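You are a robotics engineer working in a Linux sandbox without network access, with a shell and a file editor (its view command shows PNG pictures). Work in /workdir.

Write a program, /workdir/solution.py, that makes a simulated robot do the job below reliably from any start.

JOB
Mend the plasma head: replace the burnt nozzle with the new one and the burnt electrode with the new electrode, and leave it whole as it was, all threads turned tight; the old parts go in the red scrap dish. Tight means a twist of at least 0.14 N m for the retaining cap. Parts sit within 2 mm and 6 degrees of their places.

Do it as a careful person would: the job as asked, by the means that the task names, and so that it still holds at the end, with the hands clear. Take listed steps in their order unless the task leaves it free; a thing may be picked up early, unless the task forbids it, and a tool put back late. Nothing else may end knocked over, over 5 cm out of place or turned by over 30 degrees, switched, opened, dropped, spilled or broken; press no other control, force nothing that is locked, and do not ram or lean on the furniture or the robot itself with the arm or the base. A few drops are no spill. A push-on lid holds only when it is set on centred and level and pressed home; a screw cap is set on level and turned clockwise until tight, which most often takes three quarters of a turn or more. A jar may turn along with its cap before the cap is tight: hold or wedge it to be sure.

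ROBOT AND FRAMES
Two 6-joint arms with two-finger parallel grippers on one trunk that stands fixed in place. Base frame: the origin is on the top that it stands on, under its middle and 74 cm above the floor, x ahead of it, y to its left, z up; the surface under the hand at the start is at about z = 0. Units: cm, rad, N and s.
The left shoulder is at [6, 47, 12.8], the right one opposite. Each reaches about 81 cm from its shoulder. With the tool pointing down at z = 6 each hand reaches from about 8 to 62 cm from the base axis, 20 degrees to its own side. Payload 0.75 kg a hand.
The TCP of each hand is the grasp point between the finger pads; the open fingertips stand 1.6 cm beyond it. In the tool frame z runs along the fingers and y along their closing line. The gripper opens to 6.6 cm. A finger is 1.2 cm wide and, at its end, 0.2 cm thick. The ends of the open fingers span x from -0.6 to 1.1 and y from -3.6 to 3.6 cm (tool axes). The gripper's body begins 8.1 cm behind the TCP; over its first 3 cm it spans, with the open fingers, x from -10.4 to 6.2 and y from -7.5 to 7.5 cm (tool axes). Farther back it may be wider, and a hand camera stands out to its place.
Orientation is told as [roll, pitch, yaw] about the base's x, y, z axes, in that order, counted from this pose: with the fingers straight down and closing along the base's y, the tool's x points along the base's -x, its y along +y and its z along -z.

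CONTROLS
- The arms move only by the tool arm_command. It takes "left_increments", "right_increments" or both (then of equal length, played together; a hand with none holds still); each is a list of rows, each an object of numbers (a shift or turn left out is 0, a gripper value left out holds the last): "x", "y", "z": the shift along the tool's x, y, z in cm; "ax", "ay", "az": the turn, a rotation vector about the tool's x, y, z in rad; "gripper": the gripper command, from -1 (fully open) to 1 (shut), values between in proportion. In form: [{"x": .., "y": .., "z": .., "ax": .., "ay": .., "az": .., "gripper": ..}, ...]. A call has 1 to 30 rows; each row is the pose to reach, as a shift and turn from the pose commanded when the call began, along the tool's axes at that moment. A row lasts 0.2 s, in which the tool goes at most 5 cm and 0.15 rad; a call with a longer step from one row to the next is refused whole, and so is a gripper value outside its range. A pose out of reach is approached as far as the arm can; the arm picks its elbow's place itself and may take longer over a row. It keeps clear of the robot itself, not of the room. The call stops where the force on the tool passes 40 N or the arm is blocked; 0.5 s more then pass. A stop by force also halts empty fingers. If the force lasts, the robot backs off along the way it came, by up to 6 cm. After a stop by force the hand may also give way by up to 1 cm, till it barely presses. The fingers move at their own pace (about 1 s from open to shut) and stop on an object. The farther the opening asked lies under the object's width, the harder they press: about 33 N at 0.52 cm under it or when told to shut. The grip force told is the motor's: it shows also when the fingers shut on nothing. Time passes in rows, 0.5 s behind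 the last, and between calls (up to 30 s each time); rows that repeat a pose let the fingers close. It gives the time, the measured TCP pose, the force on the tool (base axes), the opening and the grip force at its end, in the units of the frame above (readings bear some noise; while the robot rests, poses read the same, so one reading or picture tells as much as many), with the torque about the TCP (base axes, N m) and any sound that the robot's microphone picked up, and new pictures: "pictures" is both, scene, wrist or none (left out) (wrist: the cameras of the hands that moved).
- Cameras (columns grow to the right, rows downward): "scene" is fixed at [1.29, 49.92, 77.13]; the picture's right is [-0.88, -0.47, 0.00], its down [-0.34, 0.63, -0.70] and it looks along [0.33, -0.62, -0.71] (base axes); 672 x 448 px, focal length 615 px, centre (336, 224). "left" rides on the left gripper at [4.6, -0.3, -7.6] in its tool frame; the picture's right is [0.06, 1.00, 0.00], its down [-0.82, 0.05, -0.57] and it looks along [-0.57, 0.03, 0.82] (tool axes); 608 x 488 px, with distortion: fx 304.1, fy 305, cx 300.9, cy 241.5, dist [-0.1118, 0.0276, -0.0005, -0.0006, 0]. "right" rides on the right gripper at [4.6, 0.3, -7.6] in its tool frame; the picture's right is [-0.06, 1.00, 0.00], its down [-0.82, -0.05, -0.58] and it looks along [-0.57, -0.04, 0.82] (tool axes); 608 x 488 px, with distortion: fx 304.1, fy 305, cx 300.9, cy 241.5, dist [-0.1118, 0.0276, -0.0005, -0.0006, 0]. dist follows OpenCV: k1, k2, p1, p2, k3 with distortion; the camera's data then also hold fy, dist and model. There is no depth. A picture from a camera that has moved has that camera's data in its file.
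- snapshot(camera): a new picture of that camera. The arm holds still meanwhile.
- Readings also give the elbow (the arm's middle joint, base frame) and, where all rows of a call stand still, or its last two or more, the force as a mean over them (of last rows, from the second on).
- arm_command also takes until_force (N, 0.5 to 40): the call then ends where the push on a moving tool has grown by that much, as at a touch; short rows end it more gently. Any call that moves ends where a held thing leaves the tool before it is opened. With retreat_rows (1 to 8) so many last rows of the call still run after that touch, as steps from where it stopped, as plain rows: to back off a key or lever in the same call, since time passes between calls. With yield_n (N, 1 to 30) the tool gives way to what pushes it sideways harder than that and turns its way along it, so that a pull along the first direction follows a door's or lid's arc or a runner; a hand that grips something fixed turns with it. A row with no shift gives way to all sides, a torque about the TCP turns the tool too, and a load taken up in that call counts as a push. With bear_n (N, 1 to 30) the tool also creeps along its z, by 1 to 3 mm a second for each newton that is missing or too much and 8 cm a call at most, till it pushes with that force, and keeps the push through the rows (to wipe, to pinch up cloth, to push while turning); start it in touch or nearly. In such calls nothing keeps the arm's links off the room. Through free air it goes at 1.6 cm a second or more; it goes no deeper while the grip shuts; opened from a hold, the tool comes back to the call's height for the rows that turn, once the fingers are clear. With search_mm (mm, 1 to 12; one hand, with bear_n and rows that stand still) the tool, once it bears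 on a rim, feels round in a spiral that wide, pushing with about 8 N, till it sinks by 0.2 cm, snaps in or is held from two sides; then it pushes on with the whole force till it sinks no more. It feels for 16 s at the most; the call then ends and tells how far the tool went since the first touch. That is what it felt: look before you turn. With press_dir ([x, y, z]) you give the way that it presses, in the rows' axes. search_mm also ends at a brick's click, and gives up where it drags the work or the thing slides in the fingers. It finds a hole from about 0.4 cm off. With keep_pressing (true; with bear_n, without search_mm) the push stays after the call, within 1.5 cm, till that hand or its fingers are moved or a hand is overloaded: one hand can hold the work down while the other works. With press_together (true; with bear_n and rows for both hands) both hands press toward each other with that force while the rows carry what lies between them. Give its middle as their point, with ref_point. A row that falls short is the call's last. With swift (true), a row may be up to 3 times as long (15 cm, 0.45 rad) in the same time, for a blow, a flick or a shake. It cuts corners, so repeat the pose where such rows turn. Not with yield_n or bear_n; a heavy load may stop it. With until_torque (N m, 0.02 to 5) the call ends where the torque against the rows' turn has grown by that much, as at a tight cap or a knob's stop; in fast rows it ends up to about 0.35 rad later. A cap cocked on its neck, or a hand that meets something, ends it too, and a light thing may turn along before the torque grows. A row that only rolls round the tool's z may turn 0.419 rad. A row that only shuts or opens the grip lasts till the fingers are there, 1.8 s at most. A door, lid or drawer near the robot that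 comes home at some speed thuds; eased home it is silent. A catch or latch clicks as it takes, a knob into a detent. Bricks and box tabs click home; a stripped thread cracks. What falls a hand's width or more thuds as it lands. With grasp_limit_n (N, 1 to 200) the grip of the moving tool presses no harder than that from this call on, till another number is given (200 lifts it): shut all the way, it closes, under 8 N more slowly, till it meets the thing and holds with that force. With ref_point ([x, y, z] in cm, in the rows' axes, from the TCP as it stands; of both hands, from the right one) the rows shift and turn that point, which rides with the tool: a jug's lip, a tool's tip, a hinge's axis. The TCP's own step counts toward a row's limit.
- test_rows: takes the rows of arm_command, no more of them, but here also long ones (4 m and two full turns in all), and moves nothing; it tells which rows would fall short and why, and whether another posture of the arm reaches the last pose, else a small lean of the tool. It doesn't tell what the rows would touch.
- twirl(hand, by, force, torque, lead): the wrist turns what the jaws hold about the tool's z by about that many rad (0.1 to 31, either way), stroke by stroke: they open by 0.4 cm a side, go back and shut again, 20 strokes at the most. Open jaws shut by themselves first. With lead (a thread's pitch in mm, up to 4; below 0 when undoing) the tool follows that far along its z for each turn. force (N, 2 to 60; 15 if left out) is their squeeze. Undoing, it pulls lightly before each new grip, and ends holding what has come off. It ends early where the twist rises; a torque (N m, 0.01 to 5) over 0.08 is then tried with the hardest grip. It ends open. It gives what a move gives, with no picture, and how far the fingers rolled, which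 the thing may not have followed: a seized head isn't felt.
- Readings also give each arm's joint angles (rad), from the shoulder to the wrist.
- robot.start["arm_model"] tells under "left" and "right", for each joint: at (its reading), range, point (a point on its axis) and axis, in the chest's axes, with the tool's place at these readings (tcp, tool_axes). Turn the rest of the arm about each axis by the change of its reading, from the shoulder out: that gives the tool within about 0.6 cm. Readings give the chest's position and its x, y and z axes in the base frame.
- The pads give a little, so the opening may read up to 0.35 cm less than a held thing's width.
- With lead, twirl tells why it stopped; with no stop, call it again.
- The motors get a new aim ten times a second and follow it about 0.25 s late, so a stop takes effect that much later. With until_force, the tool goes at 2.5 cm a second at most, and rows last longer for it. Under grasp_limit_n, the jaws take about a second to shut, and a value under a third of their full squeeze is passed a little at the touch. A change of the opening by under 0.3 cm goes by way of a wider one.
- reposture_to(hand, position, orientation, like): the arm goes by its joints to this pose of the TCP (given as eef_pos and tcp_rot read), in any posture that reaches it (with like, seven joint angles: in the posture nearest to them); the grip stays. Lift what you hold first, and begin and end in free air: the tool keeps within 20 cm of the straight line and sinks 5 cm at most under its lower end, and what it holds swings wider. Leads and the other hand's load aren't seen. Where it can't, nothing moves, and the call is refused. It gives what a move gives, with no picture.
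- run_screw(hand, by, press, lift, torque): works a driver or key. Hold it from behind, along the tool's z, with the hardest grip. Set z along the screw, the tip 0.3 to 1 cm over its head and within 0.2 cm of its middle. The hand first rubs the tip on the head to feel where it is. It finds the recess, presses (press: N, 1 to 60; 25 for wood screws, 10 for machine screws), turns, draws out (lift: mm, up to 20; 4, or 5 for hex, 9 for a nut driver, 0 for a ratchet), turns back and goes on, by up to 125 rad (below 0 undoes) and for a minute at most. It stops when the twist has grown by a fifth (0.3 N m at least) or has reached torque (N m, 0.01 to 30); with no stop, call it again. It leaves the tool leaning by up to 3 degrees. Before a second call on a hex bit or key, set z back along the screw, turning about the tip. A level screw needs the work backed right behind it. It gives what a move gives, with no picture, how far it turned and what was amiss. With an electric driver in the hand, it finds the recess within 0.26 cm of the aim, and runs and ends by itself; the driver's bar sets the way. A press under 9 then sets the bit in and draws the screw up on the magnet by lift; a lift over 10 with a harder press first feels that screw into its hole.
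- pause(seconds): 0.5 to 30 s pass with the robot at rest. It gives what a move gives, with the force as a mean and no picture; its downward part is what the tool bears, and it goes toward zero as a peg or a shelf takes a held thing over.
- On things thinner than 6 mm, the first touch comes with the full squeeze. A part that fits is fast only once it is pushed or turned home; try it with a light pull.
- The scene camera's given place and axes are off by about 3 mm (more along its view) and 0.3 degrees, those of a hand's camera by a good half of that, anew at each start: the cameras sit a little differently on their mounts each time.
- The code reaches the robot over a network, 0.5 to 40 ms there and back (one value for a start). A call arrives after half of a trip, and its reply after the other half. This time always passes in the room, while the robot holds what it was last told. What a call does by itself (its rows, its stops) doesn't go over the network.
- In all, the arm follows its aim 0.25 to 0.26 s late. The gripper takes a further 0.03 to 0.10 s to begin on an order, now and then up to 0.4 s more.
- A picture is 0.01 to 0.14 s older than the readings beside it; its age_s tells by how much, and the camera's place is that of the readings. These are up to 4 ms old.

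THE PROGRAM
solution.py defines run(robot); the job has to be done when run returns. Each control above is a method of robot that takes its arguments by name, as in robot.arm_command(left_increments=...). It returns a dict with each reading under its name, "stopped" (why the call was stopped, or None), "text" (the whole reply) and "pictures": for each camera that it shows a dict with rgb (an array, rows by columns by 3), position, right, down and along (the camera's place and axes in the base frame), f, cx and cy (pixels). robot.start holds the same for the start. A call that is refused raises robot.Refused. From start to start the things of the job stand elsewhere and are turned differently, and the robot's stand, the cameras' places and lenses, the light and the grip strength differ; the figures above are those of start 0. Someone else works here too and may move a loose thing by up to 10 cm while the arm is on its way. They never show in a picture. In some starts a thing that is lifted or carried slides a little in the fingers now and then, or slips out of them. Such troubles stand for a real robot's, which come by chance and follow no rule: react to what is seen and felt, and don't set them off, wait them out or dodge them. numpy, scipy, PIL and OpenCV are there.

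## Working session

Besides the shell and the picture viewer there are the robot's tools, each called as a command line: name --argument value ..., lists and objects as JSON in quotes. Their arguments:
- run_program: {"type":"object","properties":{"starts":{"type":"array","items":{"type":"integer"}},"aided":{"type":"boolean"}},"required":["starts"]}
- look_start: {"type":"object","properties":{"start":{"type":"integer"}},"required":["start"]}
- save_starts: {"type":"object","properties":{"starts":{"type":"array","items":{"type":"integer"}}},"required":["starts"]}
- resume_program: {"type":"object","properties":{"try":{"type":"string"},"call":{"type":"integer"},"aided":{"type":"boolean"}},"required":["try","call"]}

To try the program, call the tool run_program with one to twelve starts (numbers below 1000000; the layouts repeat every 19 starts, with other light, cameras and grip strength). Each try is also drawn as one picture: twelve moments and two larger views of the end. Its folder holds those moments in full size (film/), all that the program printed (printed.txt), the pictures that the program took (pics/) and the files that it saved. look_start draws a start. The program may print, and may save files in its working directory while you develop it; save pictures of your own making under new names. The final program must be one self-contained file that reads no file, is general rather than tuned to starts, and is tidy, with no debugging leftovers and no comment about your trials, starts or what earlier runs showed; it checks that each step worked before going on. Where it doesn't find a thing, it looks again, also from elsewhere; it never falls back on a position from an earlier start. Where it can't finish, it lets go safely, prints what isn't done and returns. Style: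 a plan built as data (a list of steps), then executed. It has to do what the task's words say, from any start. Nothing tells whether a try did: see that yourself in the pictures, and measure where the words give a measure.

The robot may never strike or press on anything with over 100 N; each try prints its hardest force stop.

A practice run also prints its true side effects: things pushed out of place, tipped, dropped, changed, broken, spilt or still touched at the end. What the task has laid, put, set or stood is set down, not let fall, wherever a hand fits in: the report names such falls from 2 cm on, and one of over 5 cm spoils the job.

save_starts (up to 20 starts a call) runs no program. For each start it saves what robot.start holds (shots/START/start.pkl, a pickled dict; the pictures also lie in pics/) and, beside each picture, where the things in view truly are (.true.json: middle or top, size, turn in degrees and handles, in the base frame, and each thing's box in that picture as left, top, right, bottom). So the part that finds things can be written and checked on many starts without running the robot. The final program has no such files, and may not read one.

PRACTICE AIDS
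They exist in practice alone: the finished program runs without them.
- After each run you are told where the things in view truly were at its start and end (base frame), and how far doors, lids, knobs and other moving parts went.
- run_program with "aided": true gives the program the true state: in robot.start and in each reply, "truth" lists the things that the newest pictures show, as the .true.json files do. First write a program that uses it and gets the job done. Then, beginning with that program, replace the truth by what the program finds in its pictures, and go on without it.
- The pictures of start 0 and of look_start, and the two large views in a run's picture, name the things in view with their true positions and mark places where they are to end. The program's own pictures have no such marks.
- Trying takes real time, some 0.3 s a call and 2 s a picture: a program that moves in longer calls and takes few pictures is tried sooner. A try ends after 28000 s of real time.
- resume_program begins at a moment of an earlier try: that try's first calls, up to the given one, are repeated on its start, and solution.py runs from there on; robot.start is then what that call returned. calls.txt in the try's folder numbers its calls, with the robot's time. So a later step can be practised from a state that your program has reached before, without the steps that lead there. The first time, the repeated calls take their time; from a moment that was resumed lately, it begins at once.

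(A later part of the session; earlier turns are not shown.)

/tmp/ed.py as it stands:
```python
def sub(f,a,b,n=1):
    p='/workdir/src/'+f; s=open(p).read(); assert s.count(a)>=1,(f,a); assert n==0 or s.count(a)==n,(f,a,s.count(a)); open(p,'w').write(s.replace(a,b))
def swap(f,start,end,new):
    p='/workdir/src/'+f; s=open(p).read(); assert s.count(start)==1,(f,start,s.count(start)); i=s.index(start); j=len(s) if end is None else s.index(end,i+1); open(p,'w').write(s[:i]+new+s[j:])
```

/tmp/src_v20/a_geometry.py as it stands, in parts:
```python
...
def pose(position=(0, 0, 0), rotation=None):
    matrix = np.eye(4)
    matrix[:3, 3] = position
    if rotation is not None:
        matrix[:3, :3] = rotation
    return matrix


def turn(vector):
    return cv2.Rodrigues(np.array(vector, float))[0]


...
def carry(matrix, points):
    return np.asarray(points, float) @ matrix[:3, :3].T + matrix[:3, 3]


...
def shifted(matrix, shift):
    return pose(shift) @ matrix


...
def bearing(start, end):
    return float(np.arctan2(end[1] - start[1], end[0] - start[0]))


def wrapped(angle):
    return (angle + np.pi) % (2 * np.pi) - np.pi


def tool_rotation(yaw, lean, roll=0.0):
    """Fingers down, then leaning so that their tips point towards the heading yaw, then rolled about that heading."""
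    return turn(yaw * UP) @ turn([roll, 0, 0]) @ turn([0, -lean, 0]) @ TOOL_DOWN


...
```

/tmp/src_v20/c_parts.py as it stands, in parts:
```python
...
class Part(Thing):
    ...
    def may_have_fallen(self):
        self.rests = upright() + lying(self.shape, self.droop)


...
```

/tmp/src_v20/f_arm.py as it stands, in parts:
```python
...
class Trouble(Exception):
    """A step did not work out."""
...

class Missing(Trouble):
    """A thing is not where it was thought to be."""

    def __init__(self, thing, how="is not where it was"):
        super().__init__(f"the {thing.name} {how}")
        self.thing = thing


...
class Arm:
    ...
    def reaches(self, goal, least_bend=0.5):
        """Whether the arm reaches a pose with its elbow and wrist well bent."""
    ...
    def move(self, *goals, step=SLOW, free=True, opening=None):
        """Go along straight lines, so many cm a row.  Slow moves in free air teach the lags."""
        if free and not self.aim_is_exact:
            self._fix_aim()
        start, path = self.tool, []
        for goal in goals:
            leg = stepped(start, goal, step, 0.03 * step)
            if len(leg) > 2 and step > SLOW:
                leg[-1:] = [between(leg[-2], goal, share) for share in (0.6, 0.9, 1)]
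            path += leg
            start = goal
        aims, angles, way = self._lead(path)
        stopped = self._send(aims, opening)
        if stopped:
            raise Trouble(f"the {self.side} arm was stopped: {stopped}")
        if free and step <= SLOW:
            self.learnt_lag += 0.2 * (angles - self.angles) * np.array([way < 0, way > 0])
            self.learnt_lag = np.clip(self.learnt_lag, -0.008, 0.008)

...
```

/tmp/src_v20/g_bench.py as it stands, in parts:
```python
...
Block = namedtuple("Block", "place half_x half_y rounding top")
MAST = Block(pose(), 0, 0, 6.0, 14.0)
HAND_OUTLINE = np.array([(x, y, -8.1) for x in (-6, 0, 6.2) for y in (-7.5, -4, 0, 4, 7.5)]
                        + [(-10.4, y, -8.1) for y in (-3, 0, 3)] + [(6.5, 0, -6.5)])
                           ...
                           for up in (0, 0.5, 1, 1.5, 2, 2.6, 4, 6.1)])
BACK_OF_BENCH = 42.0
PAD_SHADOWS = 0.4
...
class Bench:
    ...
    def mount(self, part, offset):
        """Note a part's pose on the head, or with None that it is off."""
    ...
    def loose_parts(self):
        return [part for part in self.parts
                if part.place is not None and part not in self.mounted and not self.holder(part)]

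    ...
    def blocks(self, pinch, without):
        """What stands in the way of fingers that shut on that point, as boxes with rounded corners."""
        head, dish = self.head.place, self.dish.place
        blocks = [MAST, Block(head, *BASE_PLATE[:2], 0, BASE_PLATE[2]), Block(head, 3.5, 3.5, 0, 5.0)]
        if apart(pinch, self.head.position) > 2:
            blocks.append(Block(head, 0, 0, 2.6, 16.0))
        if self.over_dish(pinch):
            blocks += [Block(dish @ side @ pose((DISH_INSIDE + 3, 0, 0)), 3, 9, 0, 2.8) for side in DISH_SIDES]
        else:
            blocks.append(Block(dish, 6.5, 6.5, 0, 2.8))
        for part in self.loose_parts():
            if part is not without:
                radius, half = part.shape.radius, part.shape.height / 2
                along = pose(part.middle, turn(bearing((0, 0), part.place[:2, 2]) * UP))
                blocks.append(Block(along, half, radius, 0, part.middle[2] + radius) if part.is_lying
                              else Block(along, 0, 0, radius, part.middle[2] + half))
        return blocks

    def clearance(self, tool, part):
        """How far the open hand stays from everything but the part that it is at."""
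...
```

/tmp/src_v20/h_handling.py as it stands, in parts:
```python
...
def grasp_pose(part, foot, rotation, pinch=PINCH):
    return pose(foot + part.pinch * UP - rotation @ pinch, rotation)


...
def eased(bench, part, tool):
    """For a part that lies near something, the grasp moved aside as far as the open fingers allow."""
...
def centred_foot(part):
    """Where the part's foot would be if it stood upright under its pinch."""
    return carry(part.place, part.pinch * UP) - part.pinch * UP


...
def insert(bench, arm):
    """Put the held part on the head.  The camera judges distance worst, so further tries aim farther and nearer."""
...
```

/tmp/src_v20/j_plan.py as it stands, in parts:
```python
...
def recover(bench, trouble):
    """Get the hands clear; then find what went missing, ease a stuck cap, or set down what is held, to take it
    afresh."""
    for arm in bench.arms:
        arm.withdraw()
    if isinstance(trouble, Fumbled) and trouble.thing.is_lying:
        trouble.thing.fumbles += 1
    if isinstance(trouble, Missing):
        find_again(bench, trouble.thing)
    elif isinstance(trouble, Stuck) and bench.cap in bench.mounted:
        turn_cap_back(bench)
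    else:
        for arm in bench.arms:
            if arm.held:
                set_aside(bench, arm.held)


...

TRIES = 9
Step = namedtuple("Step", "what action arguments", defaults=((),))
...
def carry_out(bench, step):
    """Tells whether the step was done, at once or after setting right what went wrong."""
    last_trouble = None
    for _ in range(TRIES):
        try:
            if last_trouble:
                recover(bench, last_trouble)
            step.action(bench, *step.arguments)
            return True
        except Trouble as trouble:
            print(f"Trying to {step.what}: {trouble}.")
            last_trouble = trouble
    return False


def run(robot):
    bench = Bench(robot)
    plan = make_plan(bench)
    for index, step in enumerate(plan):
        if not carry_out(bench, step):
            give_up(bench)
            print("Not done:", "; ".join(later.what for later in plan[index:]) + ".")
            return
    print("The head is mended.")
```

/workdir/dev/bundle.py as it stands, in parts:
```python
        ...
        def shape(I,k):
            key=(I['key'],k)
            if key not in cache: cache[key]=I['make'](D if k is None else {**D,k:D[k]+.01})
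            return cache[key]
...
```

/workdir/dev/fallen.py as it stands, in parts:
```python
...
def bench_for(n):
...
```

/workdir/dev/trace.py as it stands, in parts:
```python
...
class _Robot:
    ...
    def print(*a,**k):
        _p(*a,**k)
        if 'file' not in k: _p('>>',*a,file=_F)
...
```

View /workdir/view/a.png

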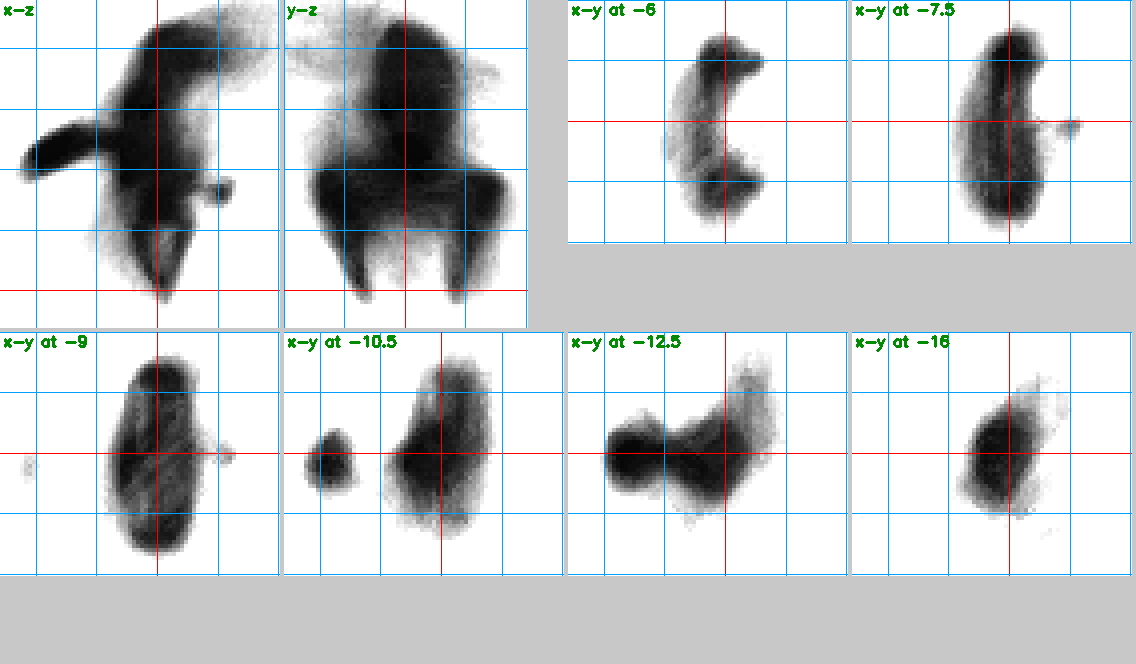

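```bash
cd /workdir && python3 - <<'E'
import sys; sys.path.insert(0,'/tmp')
from ed import *
swap('g_bench.py','HAND_OUTLINE = ','BACK_OF_BENCH','''# The hand behind the fingers: its rail, its motor, the bracket on one side and the camera on the other.
HAND_OUTLINE = np.array([*product((-3.4, 0, 3.2), np.linspace(-7.6, 7.6, 7), (-8.0, -10.5)),
                         *product((-3.6, 0, 3.2), (-3.4, 0, 3.4), (-13, -16, -19, -22)),
                         *((x, y, z) for x, z in ((-6, -10.8), (-8.5, -9.6), (-11, -8.8)) for y in (-2.6, 0, 2.6)),
                         *product((6.5,), (-1.4, 1.4), (-6.6, -9.0))])
FINGER_OUTLINE = np.array([(x + flare * up, 0.2 + 0.46 * up, 1.6 - up) for x, flare in ((-0.1, -0.36), (0.9, 0.19))
                           for up in (0, 0.5, 1, 1.5, 2, 2.6, 4, 6, 8)])
''')
sub('g_bench.py','''            blocks.append(Block(head, 0, 0, 2.6, 16.0))
''','''            top = max([13.0, *(offset[2, 3] + part.shape.height for part, offset in self.mounted.items())])
            blocks.append(Block(head, 0, 0, 2.6, top + 0.5))
''')
sub('f_arm.py','''class Missing(Trouble):''','''class Blocked(Trouble):
    """An arm has run into something."""


class Missing(Trouble):''')
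sub('f_arm.py','raise Trouble(f"the {self.side} arm was stopped','raise Blocked(f"the {self.side} arm was stopped')
sub('j_plan.py','''    if isinstance(trouble, Fumbled) and trouble.thing.is_lying:
        trouble.thing.fumbles += 1
''','''    if isinstance(trouble, (Fumbled, Blocked)):
        for part in bench.loose_parts():
            part.fumbles += part.is_lying
''')
sub('j_plan.py','TRIES = 9','TRIES, BUMPS = 9, 3')
swap('j_plan.py','    last_trouble = None\n','def run(','''    troubles = []
    while len(troubles) < TRIES and sum(isinstance(trouble, Blocked) for trouble in troubles) < BUMPS:
        try:
            if troubles:
                recover(bench, troubles[-1])
            step.action(bench, *step.arguments)
            return True
        except Trouble as trouble:
            print(f"Trying to {step.what}: {trouble}.")
            troubles.append(trouble)
    return False


''')
E
cat > dev/t6.py <<'E'
import sys; sys.path.insert(0,'/workdir/dev')
from fallen import *
b=bench_for(8)
for p in (b.cap,b.burnt_nozzle): b.mount(p,None)
b.cap.place=S.pose((38,-17.2,0)); part=b.burnt_nozzle; part.may_have_fallen()
for at in ((45.3,-5.1,0),(45.5,-4,0)):
  pl=S.pose(rotation=S.turn(np.radians(88)*S.UP))@part.rests[1]; part.place=S.shifted(pl,(at-S.carry(pl,2*S.UP))*[1,1,0])
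  for f in (0,1):
    part.fumbles=f; foot=S.centred_foot(part); axis=S.bearing((0,0),part.place[:2,2])+f*np.pi/2
    for arm in b.arms:
      for tw in (1,-1):
        sw=S.wrapped(axis+np.arccos(tw)-S.bearing(arm.shoulder,foot)); row=[]
        for lean in (-1,-.8,-.6,-.3,0,.3,.55,.8,1):
            t=S.eased(b,part,S.grasp_pose(part,foot,S.tool_rotation(S.bearing(arm.shoulder,foot)+sw,lean))); row.append("%5.2f%s"%(b.clearance(t,part),"R" if arm.reaches(t) and arm.reaches(S.shifted(t,6.5*S.UP)) else "-"))
        print(f,arm.side[0],"swing %4.1f"%sw,*row)
E
python3 dev/t6.py; (python3 dev/nearhead.py 0 $(cut -d' ' -f1-9 /tmp/NS) > /tmp/o1 2>&1 & python3 dev/nearhead.py 1 $(cut -d' ' -f10- /tmp/NS) > /tmp/o2 2>&1; wait); cat /tmp/o1 /tmp/o2 | grep False
```

```text
0 l swing  2.5 -5.60- -5.62R -4.73R -1.54- -1.21- -0.92- -3.13- -3.55- -4.03-
0 l swing -0.7 -4.78- -4.60- -4.57- -0.36- -1.63- -1.68- -3.13R -4.24R -4.31R
0 r swing  0.7 -5.60- -5.62- -4.73- -1.54- -1.21- -0.92R -3.13R -3.55R -4.03-
0 r swing -2.4 -4.78- -4.60R -4.57R -0.36R -1.63R -1.68- -3.13- -4.24- -4.31-
1 l swing -2.3 -1.38R -1.32R -1.42R -1.37- -1.03- -0.95- -3.16- -5.59- -7.59-
1 l swing  0.9 -10.78- -7.79- -4.75- -0.39- -0.22- -0.96- -1.49- -1.28R -1.54R
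1 r swing  2.3 -1.38R -1.32R -1.42R -1.37R -1.03- -0.95- -3.16- -5.59- -7.59-
1 r swing -0.9 -10.78- -7.79- -4.75- -0.39- -0.22R -0.96R -1.49R -1.28R -1.54R
0 l swing  2.4 -5.80- -5.82R -4.73R -1.52- -1.23- -1.56- -3.13- -3.75- -4.03-
0 l swing -0.7 -4.82- -4.80- -4.73- -0.91- -0.95- -1.30- -3.13R -4.44R -4.51R
0 r swing  0.7 -5.80- -5.82- -4.73- -1.52- -1.23- -1.56R -3.13R -3.75R -4.03-
0 r swing -2.4 -4.82- -4.80R -4.73R -0.91R -0.95- -1.30- -3.13- -4.44- -4.51-
1 l swing -2.3 -1.27R -1.23R -1.20R -1.27- -0.89- -0.95- -3.16- -5.59- -7.59-
1 l swing  0.9 -10.78- -7.79- -4.75- -0.39- -0.55- -1.38- -1.24R -1.15R -1.37R
1 r swing  2.3 -1.27R -1.23R -1.20R -1.27R -0.89- -0.95- -3.16- -5.59- -7.59-
1 r swing -0.9 -10.78- -7.79- -4.75- -0.39- -0.55- -1.38R -1.24R -1.15R -1.37R
('new electrode', 'plate', False) 1
('new nozzle', 'near', False) 2
('new electrode', 'far', False) 1
('new electrode', 'plate', False) 1
('new nozzle', 'far', False) 1
```

```bash
cd /workdir && ls && wc -l src/* solution.py && diff <(cat /tmp/final_v20.py) solution.py && echo same && cat dev/build.sh
```

```text
dev
pics
runs
shots
solution.py
src
start0
view
   119 src/a_geometry.py
   182 src/b_shapes.py
   156 src/c_parts.py
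   195 src/d_vision.py
    65 src/e_finding.py
   287 src/f_arm.py
   316 src/g_bench.py
   294 src/h_handling.py
    87 src/i_turning.py
   169 src/j_plan.py
  1861 solution.py
  3731 total
same
#!/bin/bash
cd /workdir
if [ "$1" = final ]; then cat src/*.py > solution.py; else cat src/*.py dev/trace.py $1 > solution.py; fi
python3 -m py_compile solution.py && wc -l solution.py; rm -rf __pycache__; date
```

```bash
cd /workdir && diff -r /tmp/src_v20 src; cat src/g_bench.py
```

```text
diff -r /tmp/src_v20/f_arm.py src/f_arm.py
21a22,25
> class Blocked(Trouble):
>     """An arm has run into something."""
> 
> 
212c216
<             raise Trouble(f"the {self.side} arm was stopped: {stopped}")
---
>             raise Blocked(f"the {self.side} arm was stopped: {stopped}")
diff -r /tmp/src_v20/g_bench.py src/g_bench.py
5,6c5,9
< HAND_OUTLINE = np.array([(x, y, -8.1) for x in (-6, 0, 6.2) for y in (-7.5, -4, 0, 4, 7.5)]
<                         + [(-10.4, y, -8.1) for y in (-3, 0, 3)] + [(6.5, 0, -6.5)])
---
> # The hand behind the fingers: its rail, its motor, the bracket on one side and the camera on the other.
> HAND_OUTLINE = np.array([*product((-3.4, 0, 3.2), np.linspace(-7.6, 7.6, 7), (-8.0, -10.5)),
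>                          *product((-3.6, 0, 3.2), (-3.4, 0, 3.4), (-13, -16, -19, -22)),
>                          *((x, y, z) for x, z in ((-6, -10.8), (-8.5, -9.6), (-11, -8.8)) for y in (-2.6, 0, 2.6)),
>                          *product((6.5,), (-1.4, 1.4), (-6.6, -9.0))])
8c11
<                            for up in (0, 0.5, 1, 1.5, 2, 2.6, 4, 6.1)])
---
>                            for up in (0, 0.5, 1, 1.5, 2, 2.6, 4, 6, 8)])
267c270,271
<             blocks.append(Block(head, 0, 0, 2.6, 16.0))
---
>             top = max([13.0, *(offset[2, 3] + part.shape.height for part, offset in self.mounted.items())])
>             blocks.append(Block(head, 0, 0, 2.6, top + 0.5))
diff -r /tmp/src_v20/j_plan.py src/j_plan.py
104,105c104,106
<     if isinstance(trouble, Fumbled) and trouble.thing.is_lying:
<         trouble.thing.fumbles += 1
---
>     if isinstance(trouble, (Fumbled, Blocked)):
>         for part in bench.loose_parts():
>             part.fumbles += part.is_lying
125c126
< TRIES = 9
---
> TRIES, BUMPS = 9, 3
147,148c148,149
<     last_trouble = None
<     for _ in range(TRIES):
---
>     troubles = []
>     while len(troubles) < TRIES and sum(isinstance(trouble, Blocked) for trouble in troubles) < BUMPS:
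150,151c151,152
<             if last_trouble:
<                 recover(bench, last_trouble)
---
>             if troubles:
>                 recover(bench, troubles[-1])
156c157
<             last_trouble = trouble
---
>             troubles.append(trouble)
# ------------------------------------------------------------------------------------ knowing the bench

Block = namedtuple("Block", "place half_x half_y rounding top")
MAST = Block(pose(), 0, 0, 6.0, 14.0)
# The hand behind the fingers: its rail, its motor, the bracket on one side and the camera on the other.
HAND_OUTLINE = np.array([*product((-3.4, 0, 3.2), np.linspace(-7.6, 7.6, 7), (-8.0, -10.5)),
                         *product((-3.6, 0, 3.2), (-3.4, 0, 3.4), (-13, -16, -19, -22)),
                         *((x, y, z) for x, z in ((-6, -10.8), (-8.5, -9.6), (-11, -8.8)) for y in (-2.6, 0, 2.6)),
                         *product((6.5,), (-1.4, 1.4), (-6.6, -9.0))])
FINGER_OUTLINE = np.array([(x + flare * up, 0.2 + 0.46 * up, 1.6 - up) for x, flare in ((-0.1, -0.36), (0.9, 0.19))
                           for up in (0, 0.5, 1, 1.5, 2, 2.6, 4, 6, 8)])
BACK_OF_BENCH = 42.0
PAD_SHADOWS = 0.4
SLIP_SWINGS = 0.14 * np.arange(-4, 5)
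COCKINGS = [np.zeros(3)] + [tilt * heading(yaw) for tilt in (0.15, 0.3) for yaw in np.arange(8) * np.pi / 4]
LOOKOUTS = (((34, 20), (19, 20)), ((34, 2), (19, 2)), ((36, 36), (30, -10)))


class Bench:
    """Where things are, kept up to date from pictures."""

    def __init__(self, robot):
        self.robot = robot
        self.arms = [Arm(robot, side) for side in ("left", "right")]
        self.head, self.dish, self.cap = plasma_head(), scrap_dish(), retaining_cap()
        self.burnt_nozzle = nozzle("burnt nozzle", SOOT, BURNT_TINT)
        self.burnt_electrode = electrode("burnt electrode", SOOT, BURNT_TINT, pinch=3.5)
        self.new_nozzle = nozzle("new nozzle", COPPER, COPPER_TINT)
        self.new_electrode = electrode("new electrode", COPPER, COPPER_TINT, pinch=3.0)
        self.nozzles = [self.burnt_nozzle, self.new_nozzle]
        self.parts = [self.burnt_electrode, self.new_electrode, *self.nozzles, self.cap]
        self.mounted = {}
        self.seat(self.burnt_electrode)
        self.seat(self.burnt_nozzle)
        self.mount(self.cap, pose(CAP_SCREWED_HOME * UP))

    def seat(self, part):
        self.mount(part, pose(part.seat * UP))

    def mount(self, part, offset):
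        """Note a part's pose on the head, or with None that it is off."""
        self.mounted.pop(part, None)
        if offset is not None:
            self.mounted[part] = offset
        self.head.shape = self.assembly()
        capped = self.cap in self.mounted
        self.head.patch = carry(self.mounted[self.cap], self.cap.patch) if capped else THREAD_PATCH
        self.put_head(self.head.place)

    def put_head(self, place):
        self.head.place = place
        for part, offset in self.mounted.items():
            part.place = None if place is None else place @ offset

    def assembly(self, without=None):
        """The head with what shows of the parts on it."""
        shown = {part: offset for part, offset in self.mounted.items() if part is not without}
        if any(part in self.mounted for part in self.nozzles):
            outer = [(part.shape, offset) for part, offset in shown.items() if part.is_hollow]
            return Group(HEAD, *outer)
        return Group(HEAD, SWIRL_RING, *((part.shape, offset) for part, offset in shown.items()))

    def nearest_arm(self, point):
        return min(self.arms, key=lambda arm: apart(arm.shoulder, point))

    def holder(self, part):
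        return next((arm for arm in self.arms if arm.held is part), None)

    def loose_parts(self):
        return [part for part in self.parts
                if part.place is not None and part not in self.mounted and not self.holder(part)]

    def is_seated(self, part):
        offset = self.mounted.get(part)
        return offset is not None and abs(offset[2, 3] - part.seat) < 0.4 and tilt_of(offset) < 0.1

    def over_dish(self, point):
        return np.abs(carry(inverse(self.dish.place), point)[:2]).max() < DISH_INSIDE

    def is_in_dish(self, part):
        return part in self.loose_parts() and self.over_dish(part.middle)

    def obstacles(self, thing, arm=None):
        """What may hide a thing."""
        found = []
        if thing is not self.head and self.head.place is not None:
            found.append((self.assembly(without=thing), self.head.place))
        if thing in self.parts and thing.was_dropped:
            found.append((DISH_WALLS, self.dish.place))
        if arm:
            found.append(arm.fingers())
            if arm.held not in (None, thing):
                found.append((arm.held.shape, arm.tool @ arm.grip))
        return found

    def ground(self, point):
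        """The height of what a part would rest on there."""
        if (np.abs(carry(inverse(self.head.place), point)[:2]) < BASE_PLATE[:2]).all():
            return BASE_PLATE[2]
        return DISH_FLOOR if self.dish.place is not None and self.over_dish(point) else 0.0

    def make_way(self, arm=None):
        for other in self.arms:
            if other is not arm:
                other.go_home()

    # Looking from afar

    def scene(self):
        self.make_way()
        return View(self.robot.snapshot(camera="scene")["pictures"]["scene"])

    def spot(self, view, thing, arm=None):
        """Look for a thing all over a picture, passing over what is known to be another."""
        obstacles = self.obstacles(thing, arm)
        if thing not in self.parts:
            return next(iter(search(view, thing, obstacles)), None)
        others = [part for part in self.loose_parts() if part is not thing]
        alike = [other for other in others if other.tint is thing.tint and (thing.was_dropped or thing.is_burnt)]
        for found in search(view, thing, obstacles + [(HEAD_TOP, self.head.place)], self.ground, alike):
            middle = carry(found.place, thing.shape.height / 2 * UP)
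            if found.share > 0.8 or all(apart(middle, other.middle) > other.shape.radius + 0.5 for other in others):
                return found
        return None

    def locate(self, *things):
        """Find things with the scene camera, and what it does not show with the hands' cameras."""
        view = self.scene()
        for thing in things:
            self._note(thing, self.spot(view, thing) or self._look_round(thing))

    def trace(self, part):
        """Find a part that has been moved or has fallen, and then what it may have pushed or knocked over."""
        last = part.position
        part.may_have_fallen()
        self._note(part, self._look_round(part))
        if apart(part.position, self.dish.position) < 13:
            arm = self.nearest_arm(self.dish.position)
            self.make_way(arm)
            arm.stand_off((self.dish.position + part.position) / 2, -0.1)
            self.see_loose(arm, self.dish, rough=True)
            self.see_loose(arm, part, rough=True)
        for other in self.loose_parts():
            near = min(apart(other.position, last), apart(other.position, part.position)) < 7
            if other is not part and near:
                other.may_have_fallen()
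                self._note(other, self._look_round(other))

    def _look_round(self, thing):
        """The best fit of a thing from the hands' cameras, which begin where it last was."""
        lookouts = [(arm, np.array([x, np.sign(arm.shoulder[1]) * y, 0]))
                    for pair in LOOKOUTS for arm in self.arms[::-1] for x, y in pair]
        if thing.place is not None:
            lookouts.sort(key=lambda lookout: apart(lookout[1], thing.position))
            lookouts.insert(0, (self.nearest_arm(thing.position), thing.position))
        finds = []
        for arm, point in lookouts:
            self.make_way(arm)
            arm.stand_off(point, -0.1)
            finds += filter(None, [self.spot(arm.look(), thing, arm)])
            if finds and finds[-1].share > SURE_SHARE and finds[-1].count > 65:
                break
        return max(finds, key=lambda found: found.merit, default=None)

    def _note(self, thing, found):
        if found is None:
            raise Missing(thing, "is nowhere to be seen")
        if thing is self.head:
            self.put_head(pose(found.place[:3, 3] * [1, 1, 0], turn(bearing((0, 0), found.place[:2, 0]) * UP)))
        else:
            thing.place = found.place

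    # Looking from close by

    def see_head(self, arm, rough=False):
        """Take a picture and fit the head in it.  As the head stands upright on the bench, whatever tilt and
        height it seems to have are errors of the arm."""
        view, centre = arm.look(), arm.tool[:3, 3]
        found = Fit(self.head.place, 0, 0)
        if not rough:
            found = self._fit_bare_head(arm, view, found.place, centre, [0.2] * 3 + [0.012, 0.012, 0.04])
        if found.share < 0.75 or not convincing(found, 25):
            anew = self._fit_bare_head(arm, view, self._rough_head(arm, view), centre, [0.3] * 3 + [0.03] * 3)
            if anew.share > found.share + 0.07 or not convincing(found, 25):
                found = anew
        if not convincing(found, 25):
            raise Missing(self.head)
        error = turn(turn_onto(found.place[:3, 2], UP))
        if not arm.levelled:
            yaw = turn_of(self.head.place[:3, :3] @ (error @ found.place[:3, :3]).T)[2]
            error = turn(np.clip(yaw, -0.11, 0.11) * UP) @ error
        place = turned_about(found.place, turn_of(error), centre)
        arm.true_up(error, -place[2, 3])
        self.put_head(shifted(place, -place[2, 3] * UP))
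        view.camera = arm.tool @ arm.mount
        return view

    def _fit_bare_head(self, arm, view, guess, pivot, spread, span=0):
        covers = [(SWIRL_RING, guess), *((part.shape, guess @ offset) for part, offset in self.mounted.items())]
        return fit(HEAD, guess, [(view, self.obstacles(self.head, arm) + covers)], pivot, spread, span)

    def _rough_head(self, arm, view):
        """About where the head is.  An error in the arm's tilt shifts its base against its top in the picture."""
        def fitted(guess, span):
            return fit(self.head.shape, guess, [(view, self.obstacles(self.head, arm))], arm.tool[:3, 3],
                       [1] * 3 + [0.03 if arm.levelled else 0.07] * 2 + [0.07], span)
        found = fitted(self.head.place, 50)
        if found.share < 0.75:
            swung = self._fit_bare_head(arm, view, found.place, carry(found.place, 12 * UP), [0.1] * 6, span=30)
            found = max(found, fitted(swung.place, 12), key=lambda trial: trial.merit)
        return found.place

    def see_mounted(self, arm, part, view, maybe_cocked=False):
        """Find how a part sits on the head.  Tells whether it shows there."""
        obstacles = self.obstacles(part, arm)

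        def fitted(guess, span, sideways, tilt):
            return fit(part.shape, guess, [(view, obstacles)], carry(guess, 1.5 * UP),
                       [sideways, sideways, 0.4, tilt, tilt, 0.001], span)
        found = fitted(part.place, 12, 0.04, 0.03)
        if maybe_cocked and found.share < SURE_SHARE:
            others = [self.head.place @ turned_about(pose(height * UP), tilt, (height + 2) * UP)
                      for height in part.seat + np.arange(0, 2.2, 0.7) for tilt in COCKINGS]
            trials = [fitted(*trial, 0.15, 0.08) for trial in shortlist(view, part.shape, others, obstacles, 0.3, 5)]
            found = max([found, *(trial for trial in trials if trial.share > 0.6)], key=lambda trial: trial.merit)
        if convincing(found):
            self.mount(part, inverse(self.head.place) @ found.place)
        return convincing(found)

    def see_loose(self, arm, thing, rough=False):
        """Take a picture and fit a thing in it where it last was, and if that is rough also wherever it shows."""
        view = arm.look()
        spotted = self.spot(view, thing, arm) if rough else None
        spread = [0.6, 0.6, 0.4, 0.03, 0.03, 0.05] if rough else [0.3, 0.3, 0.2, 0.02, 0.02, 0.05]
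        fits = [fit(thing.shape, guess.place, [(view, self.obstacles(thing, arm))], guess.place[:3, 3], spread, 16)
                for guess in (spotted, thing) if guess]
        found = max(filter(convincing, fits), key=lambda trial: trial.merit, default=None)
        if found is None:
            raise Missing(thing)
        thing.place = found.place

    def see_held(self, arm, view):
        """Find how the held part sits in the fingers, where it may have slid or swung.  Tells whether it shows."""
        part, tool = arm.held, arm.tool
        obstacles = self.obstacles(part) + [(fingers_shape(arm.opening - PAD_SHADOWS), tool)]
        pinch, last = carry(tool, PINCH), tool @ arm.grip

        def fitted(guess, span):
            return fit(part.shape, guess, [(view, obstacles)], pinch, [0.25, 0.05, 0.25, 0.04, 0.07, 0.002], span,
                       tool[:3, :3])
        found = fitted(last, 0)
        others = [turned_about(pose(pinch - height * last[:3, 2], last[:3, :3]), swing * tool[:3, 1], pinch)
                  for height in np.arange(part.pinch - 0.8, part.shape.height, 0.4) for swing in SLIP_SWINGS]
        trials = (fitted(*trial) for trial in shortlist(view, part.shape, others, obstacles, 0.15, 5))
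        other = max(filter(convincing, trials), key=lambda trial: trial.share, default=found)
        if other.share > found.share + 0.07:
            found = other
        if found.share > 0.3:
            arm.grip = inverse(tool) @ found.place
        part.place = tool @ arm.grip
        return found.share > 0.3

    # Room

    def blocks(self, pinch, without):
        """What stands in the way of fingers that shut on that point, as boxes with rounded corners."""
        head, dish = self.head.place, self.dish.place
        blocks = [MAST, Block(head, *BASE_PLATE[:2], 0, BASE_PLATE[2]), Block(head, 3.5, 3.5, 0, 5.0)]
        if apart(pinch, self.head.position) > 2:
            top = max([13.0, *(offset[2, 3] + part.shape.height for part, offset in self.mounted.items())])
            blocks.append(Block(head, 0, 0, 2.6, top + 0.5))
        if self.over_dish(pinch):
            blocks += [Block(dish @ side @ pose((DISH_INSIDE + 3, 0, 0)), 3, 9, 0, 2.8) for side in DISH_SIDES]
        else:
            blocks.append(Block(dish, 6.5, 6.5, 0, 2.8))
        for part in self.loose_parts():
            if part is not without:
                radius, half = part.shape.radius, part.shape.height / 2
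                along = pose(part.middle, turn(bearing((0, 0), part.place[:2, 2]) * UP))
                blocks.append(Block(along, half, radius, 0, part.middle[2] + radius) if part.is_lying
                              else Block(along, 0, 0, radius, part.middle[2] + half))
        return blocks

    def clearance(self, tool, part):
        """How far the open hand stays from everything but the part that it is at."""
        jaws = FINGER_OUTLINE + [0, opening_for(part) / 2, 0]
        points = carry(tool, np.vstack([HAND_OUTLINE, jaws, jaws * [1, -1, 1]]))
        body = points[:len(HAND_OUTLINE)]
        gaps = [np.maximum(BACK_OF_BENCH - body[:, 0], body[:, 2] - 8).min()]
        for block in self.blocks(carry(tool, PINCH), without=part):
            outside = np.abs(carry(inverse(block.place), points)[:, :2]) - (block.half_x, block.half_y)
            sideways = np.linalg.norm(outside.clip(0), axis=1) - block.rounding
            gaps.append(np.maximum(sideways, points[:, 2] - block.top).min())
        return float(min(gaps))

    def free_spots(self):
        """Places on the bench with room to stand a part, the handiest first."""
        grid = np.stack(np.meshgrid(np.arange(4.0, 48), np.arange(-40.0, 41), [0.0], indexing="ij"), axis=-1)[:, :, 0]
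        room = room_map(self.scene(), grid)
        taken = [(self.head.position, 9), (self.dish.position, 8), *((part.middle, 4) for part in self.loose_parts())]
        for point, radius in taken:
            room = np.minimum(room, np.linalg.norm((grid - point)[..., :2], axis=-1) - radius)
        distance = np.linalg.norm(grid - self.head.position, axis=-1)
        cost = distance + 6 * np.maximum(6 - room, 0) + 2 * np.maximum(grid[..., 0] - self.head.position[0], 0)
        spots = []
        for index in np.argsort(cost, axis=None):
            point = grid.reshape(-1, 3)[index]
            if room.flat[index] >= 3.5 and all(apart(point, other) > 3 for other in spots):
                spots.append(point)
        return spots


def opening_for(part):
    return min(part.hold.width + (1.3 if part.is_lying else 2.2), WIDE_OPEN)
```

```bash
cd /workdir && cat src/c_parts.py && cat dev/t6.py && cat dev/nearhead.py
```

```text
# --------------------------------------------------------------------------------------------- parts

Tint = namedtuple("Tint", "hues saturations values least_width", defaults=(1,))
COPPER_TINT = Tint((12, 33), (0.36, 2), (0.17, 2))
BRASS_TINT = Tint((34, 54), (0.36, 2), (0.17, 2))
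RED_TINT = Tint((-14, 10), (0.33, 2), (0.17, 2))
BURNT_TINT = Tint((-30, 45), (0.08, 0.42), (0.04, 0.3), least_width=5)

BASE_PLATE = (7.02, 6.02, 1.38)
HEAD = Group(
    box(*BASE_PLATE[:2], 0, BASE_PLATE[2], SLATE),
    Decal(rectangle(-4.56, 4.56, -5.88, -3.96, 1.39), WHITE),
    box(3.5, 3.5, 1, 5),
    Lathe((0, 5, PLAIN), (2.5, 5, PLAIN), (2.52, 8.01, DARK), (2.52, 8.81, PLAIN), (2.5, 10, PLAIN),
          (1.87, 10.13, BRASS), (1.87, 11.12, BRASS), (1.79, 11.2, BRASS), (1.385, 11.2, PLAIN),
          (1.385, 10, PLAIN), (0, 10, PLAIN)))
HEAD_TOP = box(2.2, 2.2, 10, 16.5)
SWIRL_RING = Lathe((0.73, 10, PLAIN), (1.25, 10, PLAIN), (1.28, 11.51, RED), (1.28, 11.75, PLAIN),
                   (1.25, 11.9, PLAIN), (1.05, 11.9, PLAIN), (1.05, 12.8, PLAIN), (0.8, 12.8, DARK / 2),
                   (0.73, 12.68, DARK / 2))
CAP = Lathe((1.85, 0, DARK), (2.45, 0, DARK), (2.45, 2.89, DARK), (2.41, 2.91, BRASS), (1.73, 4.4, BRASS),
            (1.3, 4.4, BRASS), (1.3, 3.42, PLAIN), (1.85, 2.9, DARK))
CAP_SCREWED_HOME = 10.1
DISH = Prism(rectangle(-6.1, 6.1, -6.1, 6.1, 0.1), rectangle(-6.5, 6.5, -6.5, 6.5, 2.8), RED)
DISH_FLOOR, DISH_INSIDE = 0.4, 6.1


def nozzle_shape(finish, shade):
    return Lathe((0, 0, shade), (1.08, 0, finish), (1.38, 0, finish), (1.465, 0.08, finish), (1.465, 0.96, finish),
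                 (1.225, 1.04, finish), (1.225, 2.82, finish), (0.38, 4.035, finish), (0.075, 4.035, shade),
                 (0, 4.035, shade), spacing=0.1)


def electrode_shape(finish, shade, tip):
    return Lathe((0, 0, finish), (0.54, 0, finish), (0.63, 0.1, finish), (0.63, 0.53, shade), (0.63, 0.76, finish),
                 (0.63, 4.0, finish), (0.39, 4.6, finish), (0.1, 4.6, tip), (0, 4.6, tip), spacing=0.08)


def fingers_shape(opening):
    """Both fingers in the tool frame, each with the knuckle that hides its root."""
    members = []
    for side in (-1, 1):
        def section(x0, x1, y0, y1, z):
            return rectangle(x0, x1, side * (opening / 2 + y0), side * (opening / 2 + y1), z)
        members += [Prism(section(-0.11, 0.87, -0.01, 0.2, 1.6), section(-2.33, 2.04, 0.6, 3.03, -4.5), DARK, 0.15),
                    Prism(section(-2.33, 3.2, 0.6, 4.5, -5.2), section(-2.33, 3.2, 0.6, 4.5, -6.2))]
    return Group(*members)


def rings(corners):
    return np.array([radius * heading(angle) + height * UP
                     for radius, height in corners for angle in np.arange(16) * np.pi / 8])


THREAD_PATCH = rings([(1.87, 10.1), (1.87, 11.2)])


def upright(yaws=(0,)):
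    return [pose(rotation=turn(yaw * UP)) for yaw in yaws]


DISH_SIDES = upright(np.arange(4) * np.pi / 2)
DISH_WALLS = Group(*((box(0.35, 6.5, 0, 2.8), side @ pose((6.3, 0, 0))) for side in DISH_SIDES))


def lying(shape, droop):
    """The poses of a turned part on its side, with its tip that far down."""
    side = pose(rotation=turn([0, np.pi / 2 + droop, 0]))
    side[2, 3] = -carry(side, rings(shape.corners))[:, 2].min()
    return [spin @ side for spin in upright(np.arange(24) * np.pi / 12)]


class Thing:
    """Something on the bench.  The patch outlines its tinted region; the rests are the ways it can stand."""

    def __init__(self, name, shape, tint, patch, rests, slack, least_fill):
        self.name, self.shape, self.tint, self.patch, self.rests = name, shape, tint, np.array(patch), rests
        self.slack, self.least_fill = slack, least_fill
        self.place = None

    @property
    def position(self):
        return self.place[:3, 3]


Hold = namedtuple("Hold", "pinch width endwise", defaults=(False,))


class Part(Thing):
    """A piece of the head.  Its foot goes in by way of the stops, which are heights in free air, and the pushes,
    where the head guides it, and ends at the seat.  A hold's pinch is the height on the part at which it is held.
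    The righting is the tool's lean to take it off its side, and that to leave it on its foot."""

    def __init__(self, name, shape, tint, patch, stops, pushes, seat, holds, squeeze, righting, droop=0.0):
        super().__init__(name, shape, tint, rings(patch), upright(), slack=1.0, least_fill=0.4)
        self.stops, self.pushes, self.seat = stops, pushes, seat
        self.holds, self.squeeze = [*holds, Hold(shape.height / 2, shape.height, endwise=True)], squeeze
        self.righting, self.droop = righting, droop
        self.was_dropped, self.fumbles = False, 0

    @property
    def hold(self):
        """A part that lies, perhaps against something, is taken another way after each try that fails."""
        return self.holds[self.fumbles % len(self.holds) if self.is_lying else 0]

    @property
    def pinch(self):
        return self.hold.pinch

    @property
    def middle(self):
        return carry(self.place, self.shape.height / 2 * UP)

    @property
    def is_burnt(self):
        return self.tint is BURNT_TINT

    @property
    def is_hollow(self):
        return self.shape.radius > 1

    @property
    def is_lying(self):
        return tilt_of(self.place) > 1

    def may_have_fallen(self):
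        self.rests = upright() + lying(self.shape, self.droop)


def nozzle(name, finish, tint):
    shape = nozzle_shape(finish, DARK if finish is COPPER else finish)
    return Part(name, shape, tint, shape.corners, stops=(15.6, 13.9, 13.2), pushes=(12.45, 11.85), seat=11.9,
                holds=[Hold(1.8, 2.5)], squeeze=15, righting=(-0.62, 0.8), droop=0.128)


def electrode(name, finish, tint, pinch):
    shape = electrode_shape(finish, *((DARK, PLAIN) if finish is COPPER else (finish, finish)))
    return Part(name, shape, tint, shape.corners, stops=(14.0, 13.2), pushes=(12.3, 11.4, 10.8), seat=10.0,
                holds=[Hold(pinch, 1.3), Hold(0.9, 1.3)], squeeze=15, righting=(-0.6, 0.97))


def retaining_cap():
    return Part("retaining cap", CAP, BRASS_TINT, CAP.corners[3:5], stops=(16.9, 14.6, 13.3),
                pushes=(12.0, 11.1, 10.5), seat=10.55, holds=[Hold(1.4, 4.9)], squeeze=20, righting=(-0.65, 0.7))


def plasma_head():
    return Thing("plasma head", HEAD, BRASS_TINT, THREAD_PATCH, upright(np.arange(24) * np.pi / 12), slack=2.0,
                 least_fill=0.15)


def scrap_dish():
    return Thing("scrap dish", DISH, RED_TINT, rectangle(-6.5, 6.5, -6.5, 6.5, 2.8) + rectangle(-6, 6, -6, 6, 0),
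                 upright(np.arange(8) * np.pi / 16), slack=4.5, least_fill=0.25)


import sys; sys.path.insert(0,'/workdir/dev')
from fallen import *
b=bench_for(8)
for p in (b.cap,b.burnt_nozzle): b.mount(p,None)
b.cap.place=S.pose((38,-17.2,0)); part=b.burnt_nozzle; part.may_have_fallen()
for at in ((45.3,-5.1,0),(45.5,-4,0)):
  pl=S.pose(rotation=S.turn(np.radians(88)*S.UP))@part.rests[1]; part.place=S.shifted(pl,(at-S.carry(pl,2*S.UP))*[1,1,0])
  for f in (0,1):
    part.fumbles=f; foot=S.centred_foot(part); axis=S.bearing((0,0),part.place[:2,2])+f*np.pi/2
    for arm in b.arms:
      for tw in (1,-1):
        sw=S.wrapped(axis+np.arccos(tw)-S.bearing(arm.shoulder,foot)); row=[]
        for lean in (-1,-.8,-.6,-.3,0,.3,.55,.8,1):
            t=S.eased(b,part,S.grasp_pose(part,foot,S.tool_rotation(S.bearing(arm.shoulder,foot)+sw,lean))); row.append("%5.2f%s"%(b.clearance(t,part),"R" if arm.reaches(t) and arm.reaches(S.shifted(t,6.5*S.UP)) else "-"))
        print(f,arm.side[0],"swing %4.1f"%sw,*row)
import sys; sys.path.insert(0,'/workdir/dev')
from fallen import *
rng=np.random.default_rng(int(sys.argv[1])); tally=collections.Counter()
for n in map(int,sys.argv[2:]):
    b=bench_for(n); spots=b.free_spots()
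    for p in (b.cap,b.burnt_nozzle,b.burnt_electrode): b.mount(p,None); p.place=None
    for k in range(12):
        part=[b.new_electrode,b.new_nozzle,b.cap][k%3]; keep=part.place; part.may_have_fallen()
        while True:
            r=rng.uniform(5,13); p=b.head.position+S.heading(rng.uniform(0,6.28))*r
            pl=S.shifted(part.rests[rng.integers(1,25)],p); pl=S.shifted(pl,(p-S.carry(pl,part.shape.height/2*S.UP))*[1,1,0])
            pts=S.carry(S.inverse(b.head.place)@pl,S.rings(part.shape.corners))
            if (np.abs(pts[:,:2]).max(axis=1)>3.5).all() and not any(b.over_dish(q) for q in S.carry(pl,S.rings(part.shape.corners))): 
                g=b.ground(p)
                if g>0 or not ((np.abs(pts[:,:2])<S.BASE_PLATE[:2]).all(axis=1)).any(): break
        part.place=S.shifted(pl,g*S.UP); ok=False
        for f in range(len(part.holds)):
            part.fumbles=f
            if any(S.plan_carry(b,part,s) for s in spots[:6]): ok=True; break
        tally[part.name,'plate' if g else 'near' if r<10 else 'far',ok]+=1
        part.fumbles=0; part.place=keep
for k in sorted(tally,key=str): print(k,tally[k])
```

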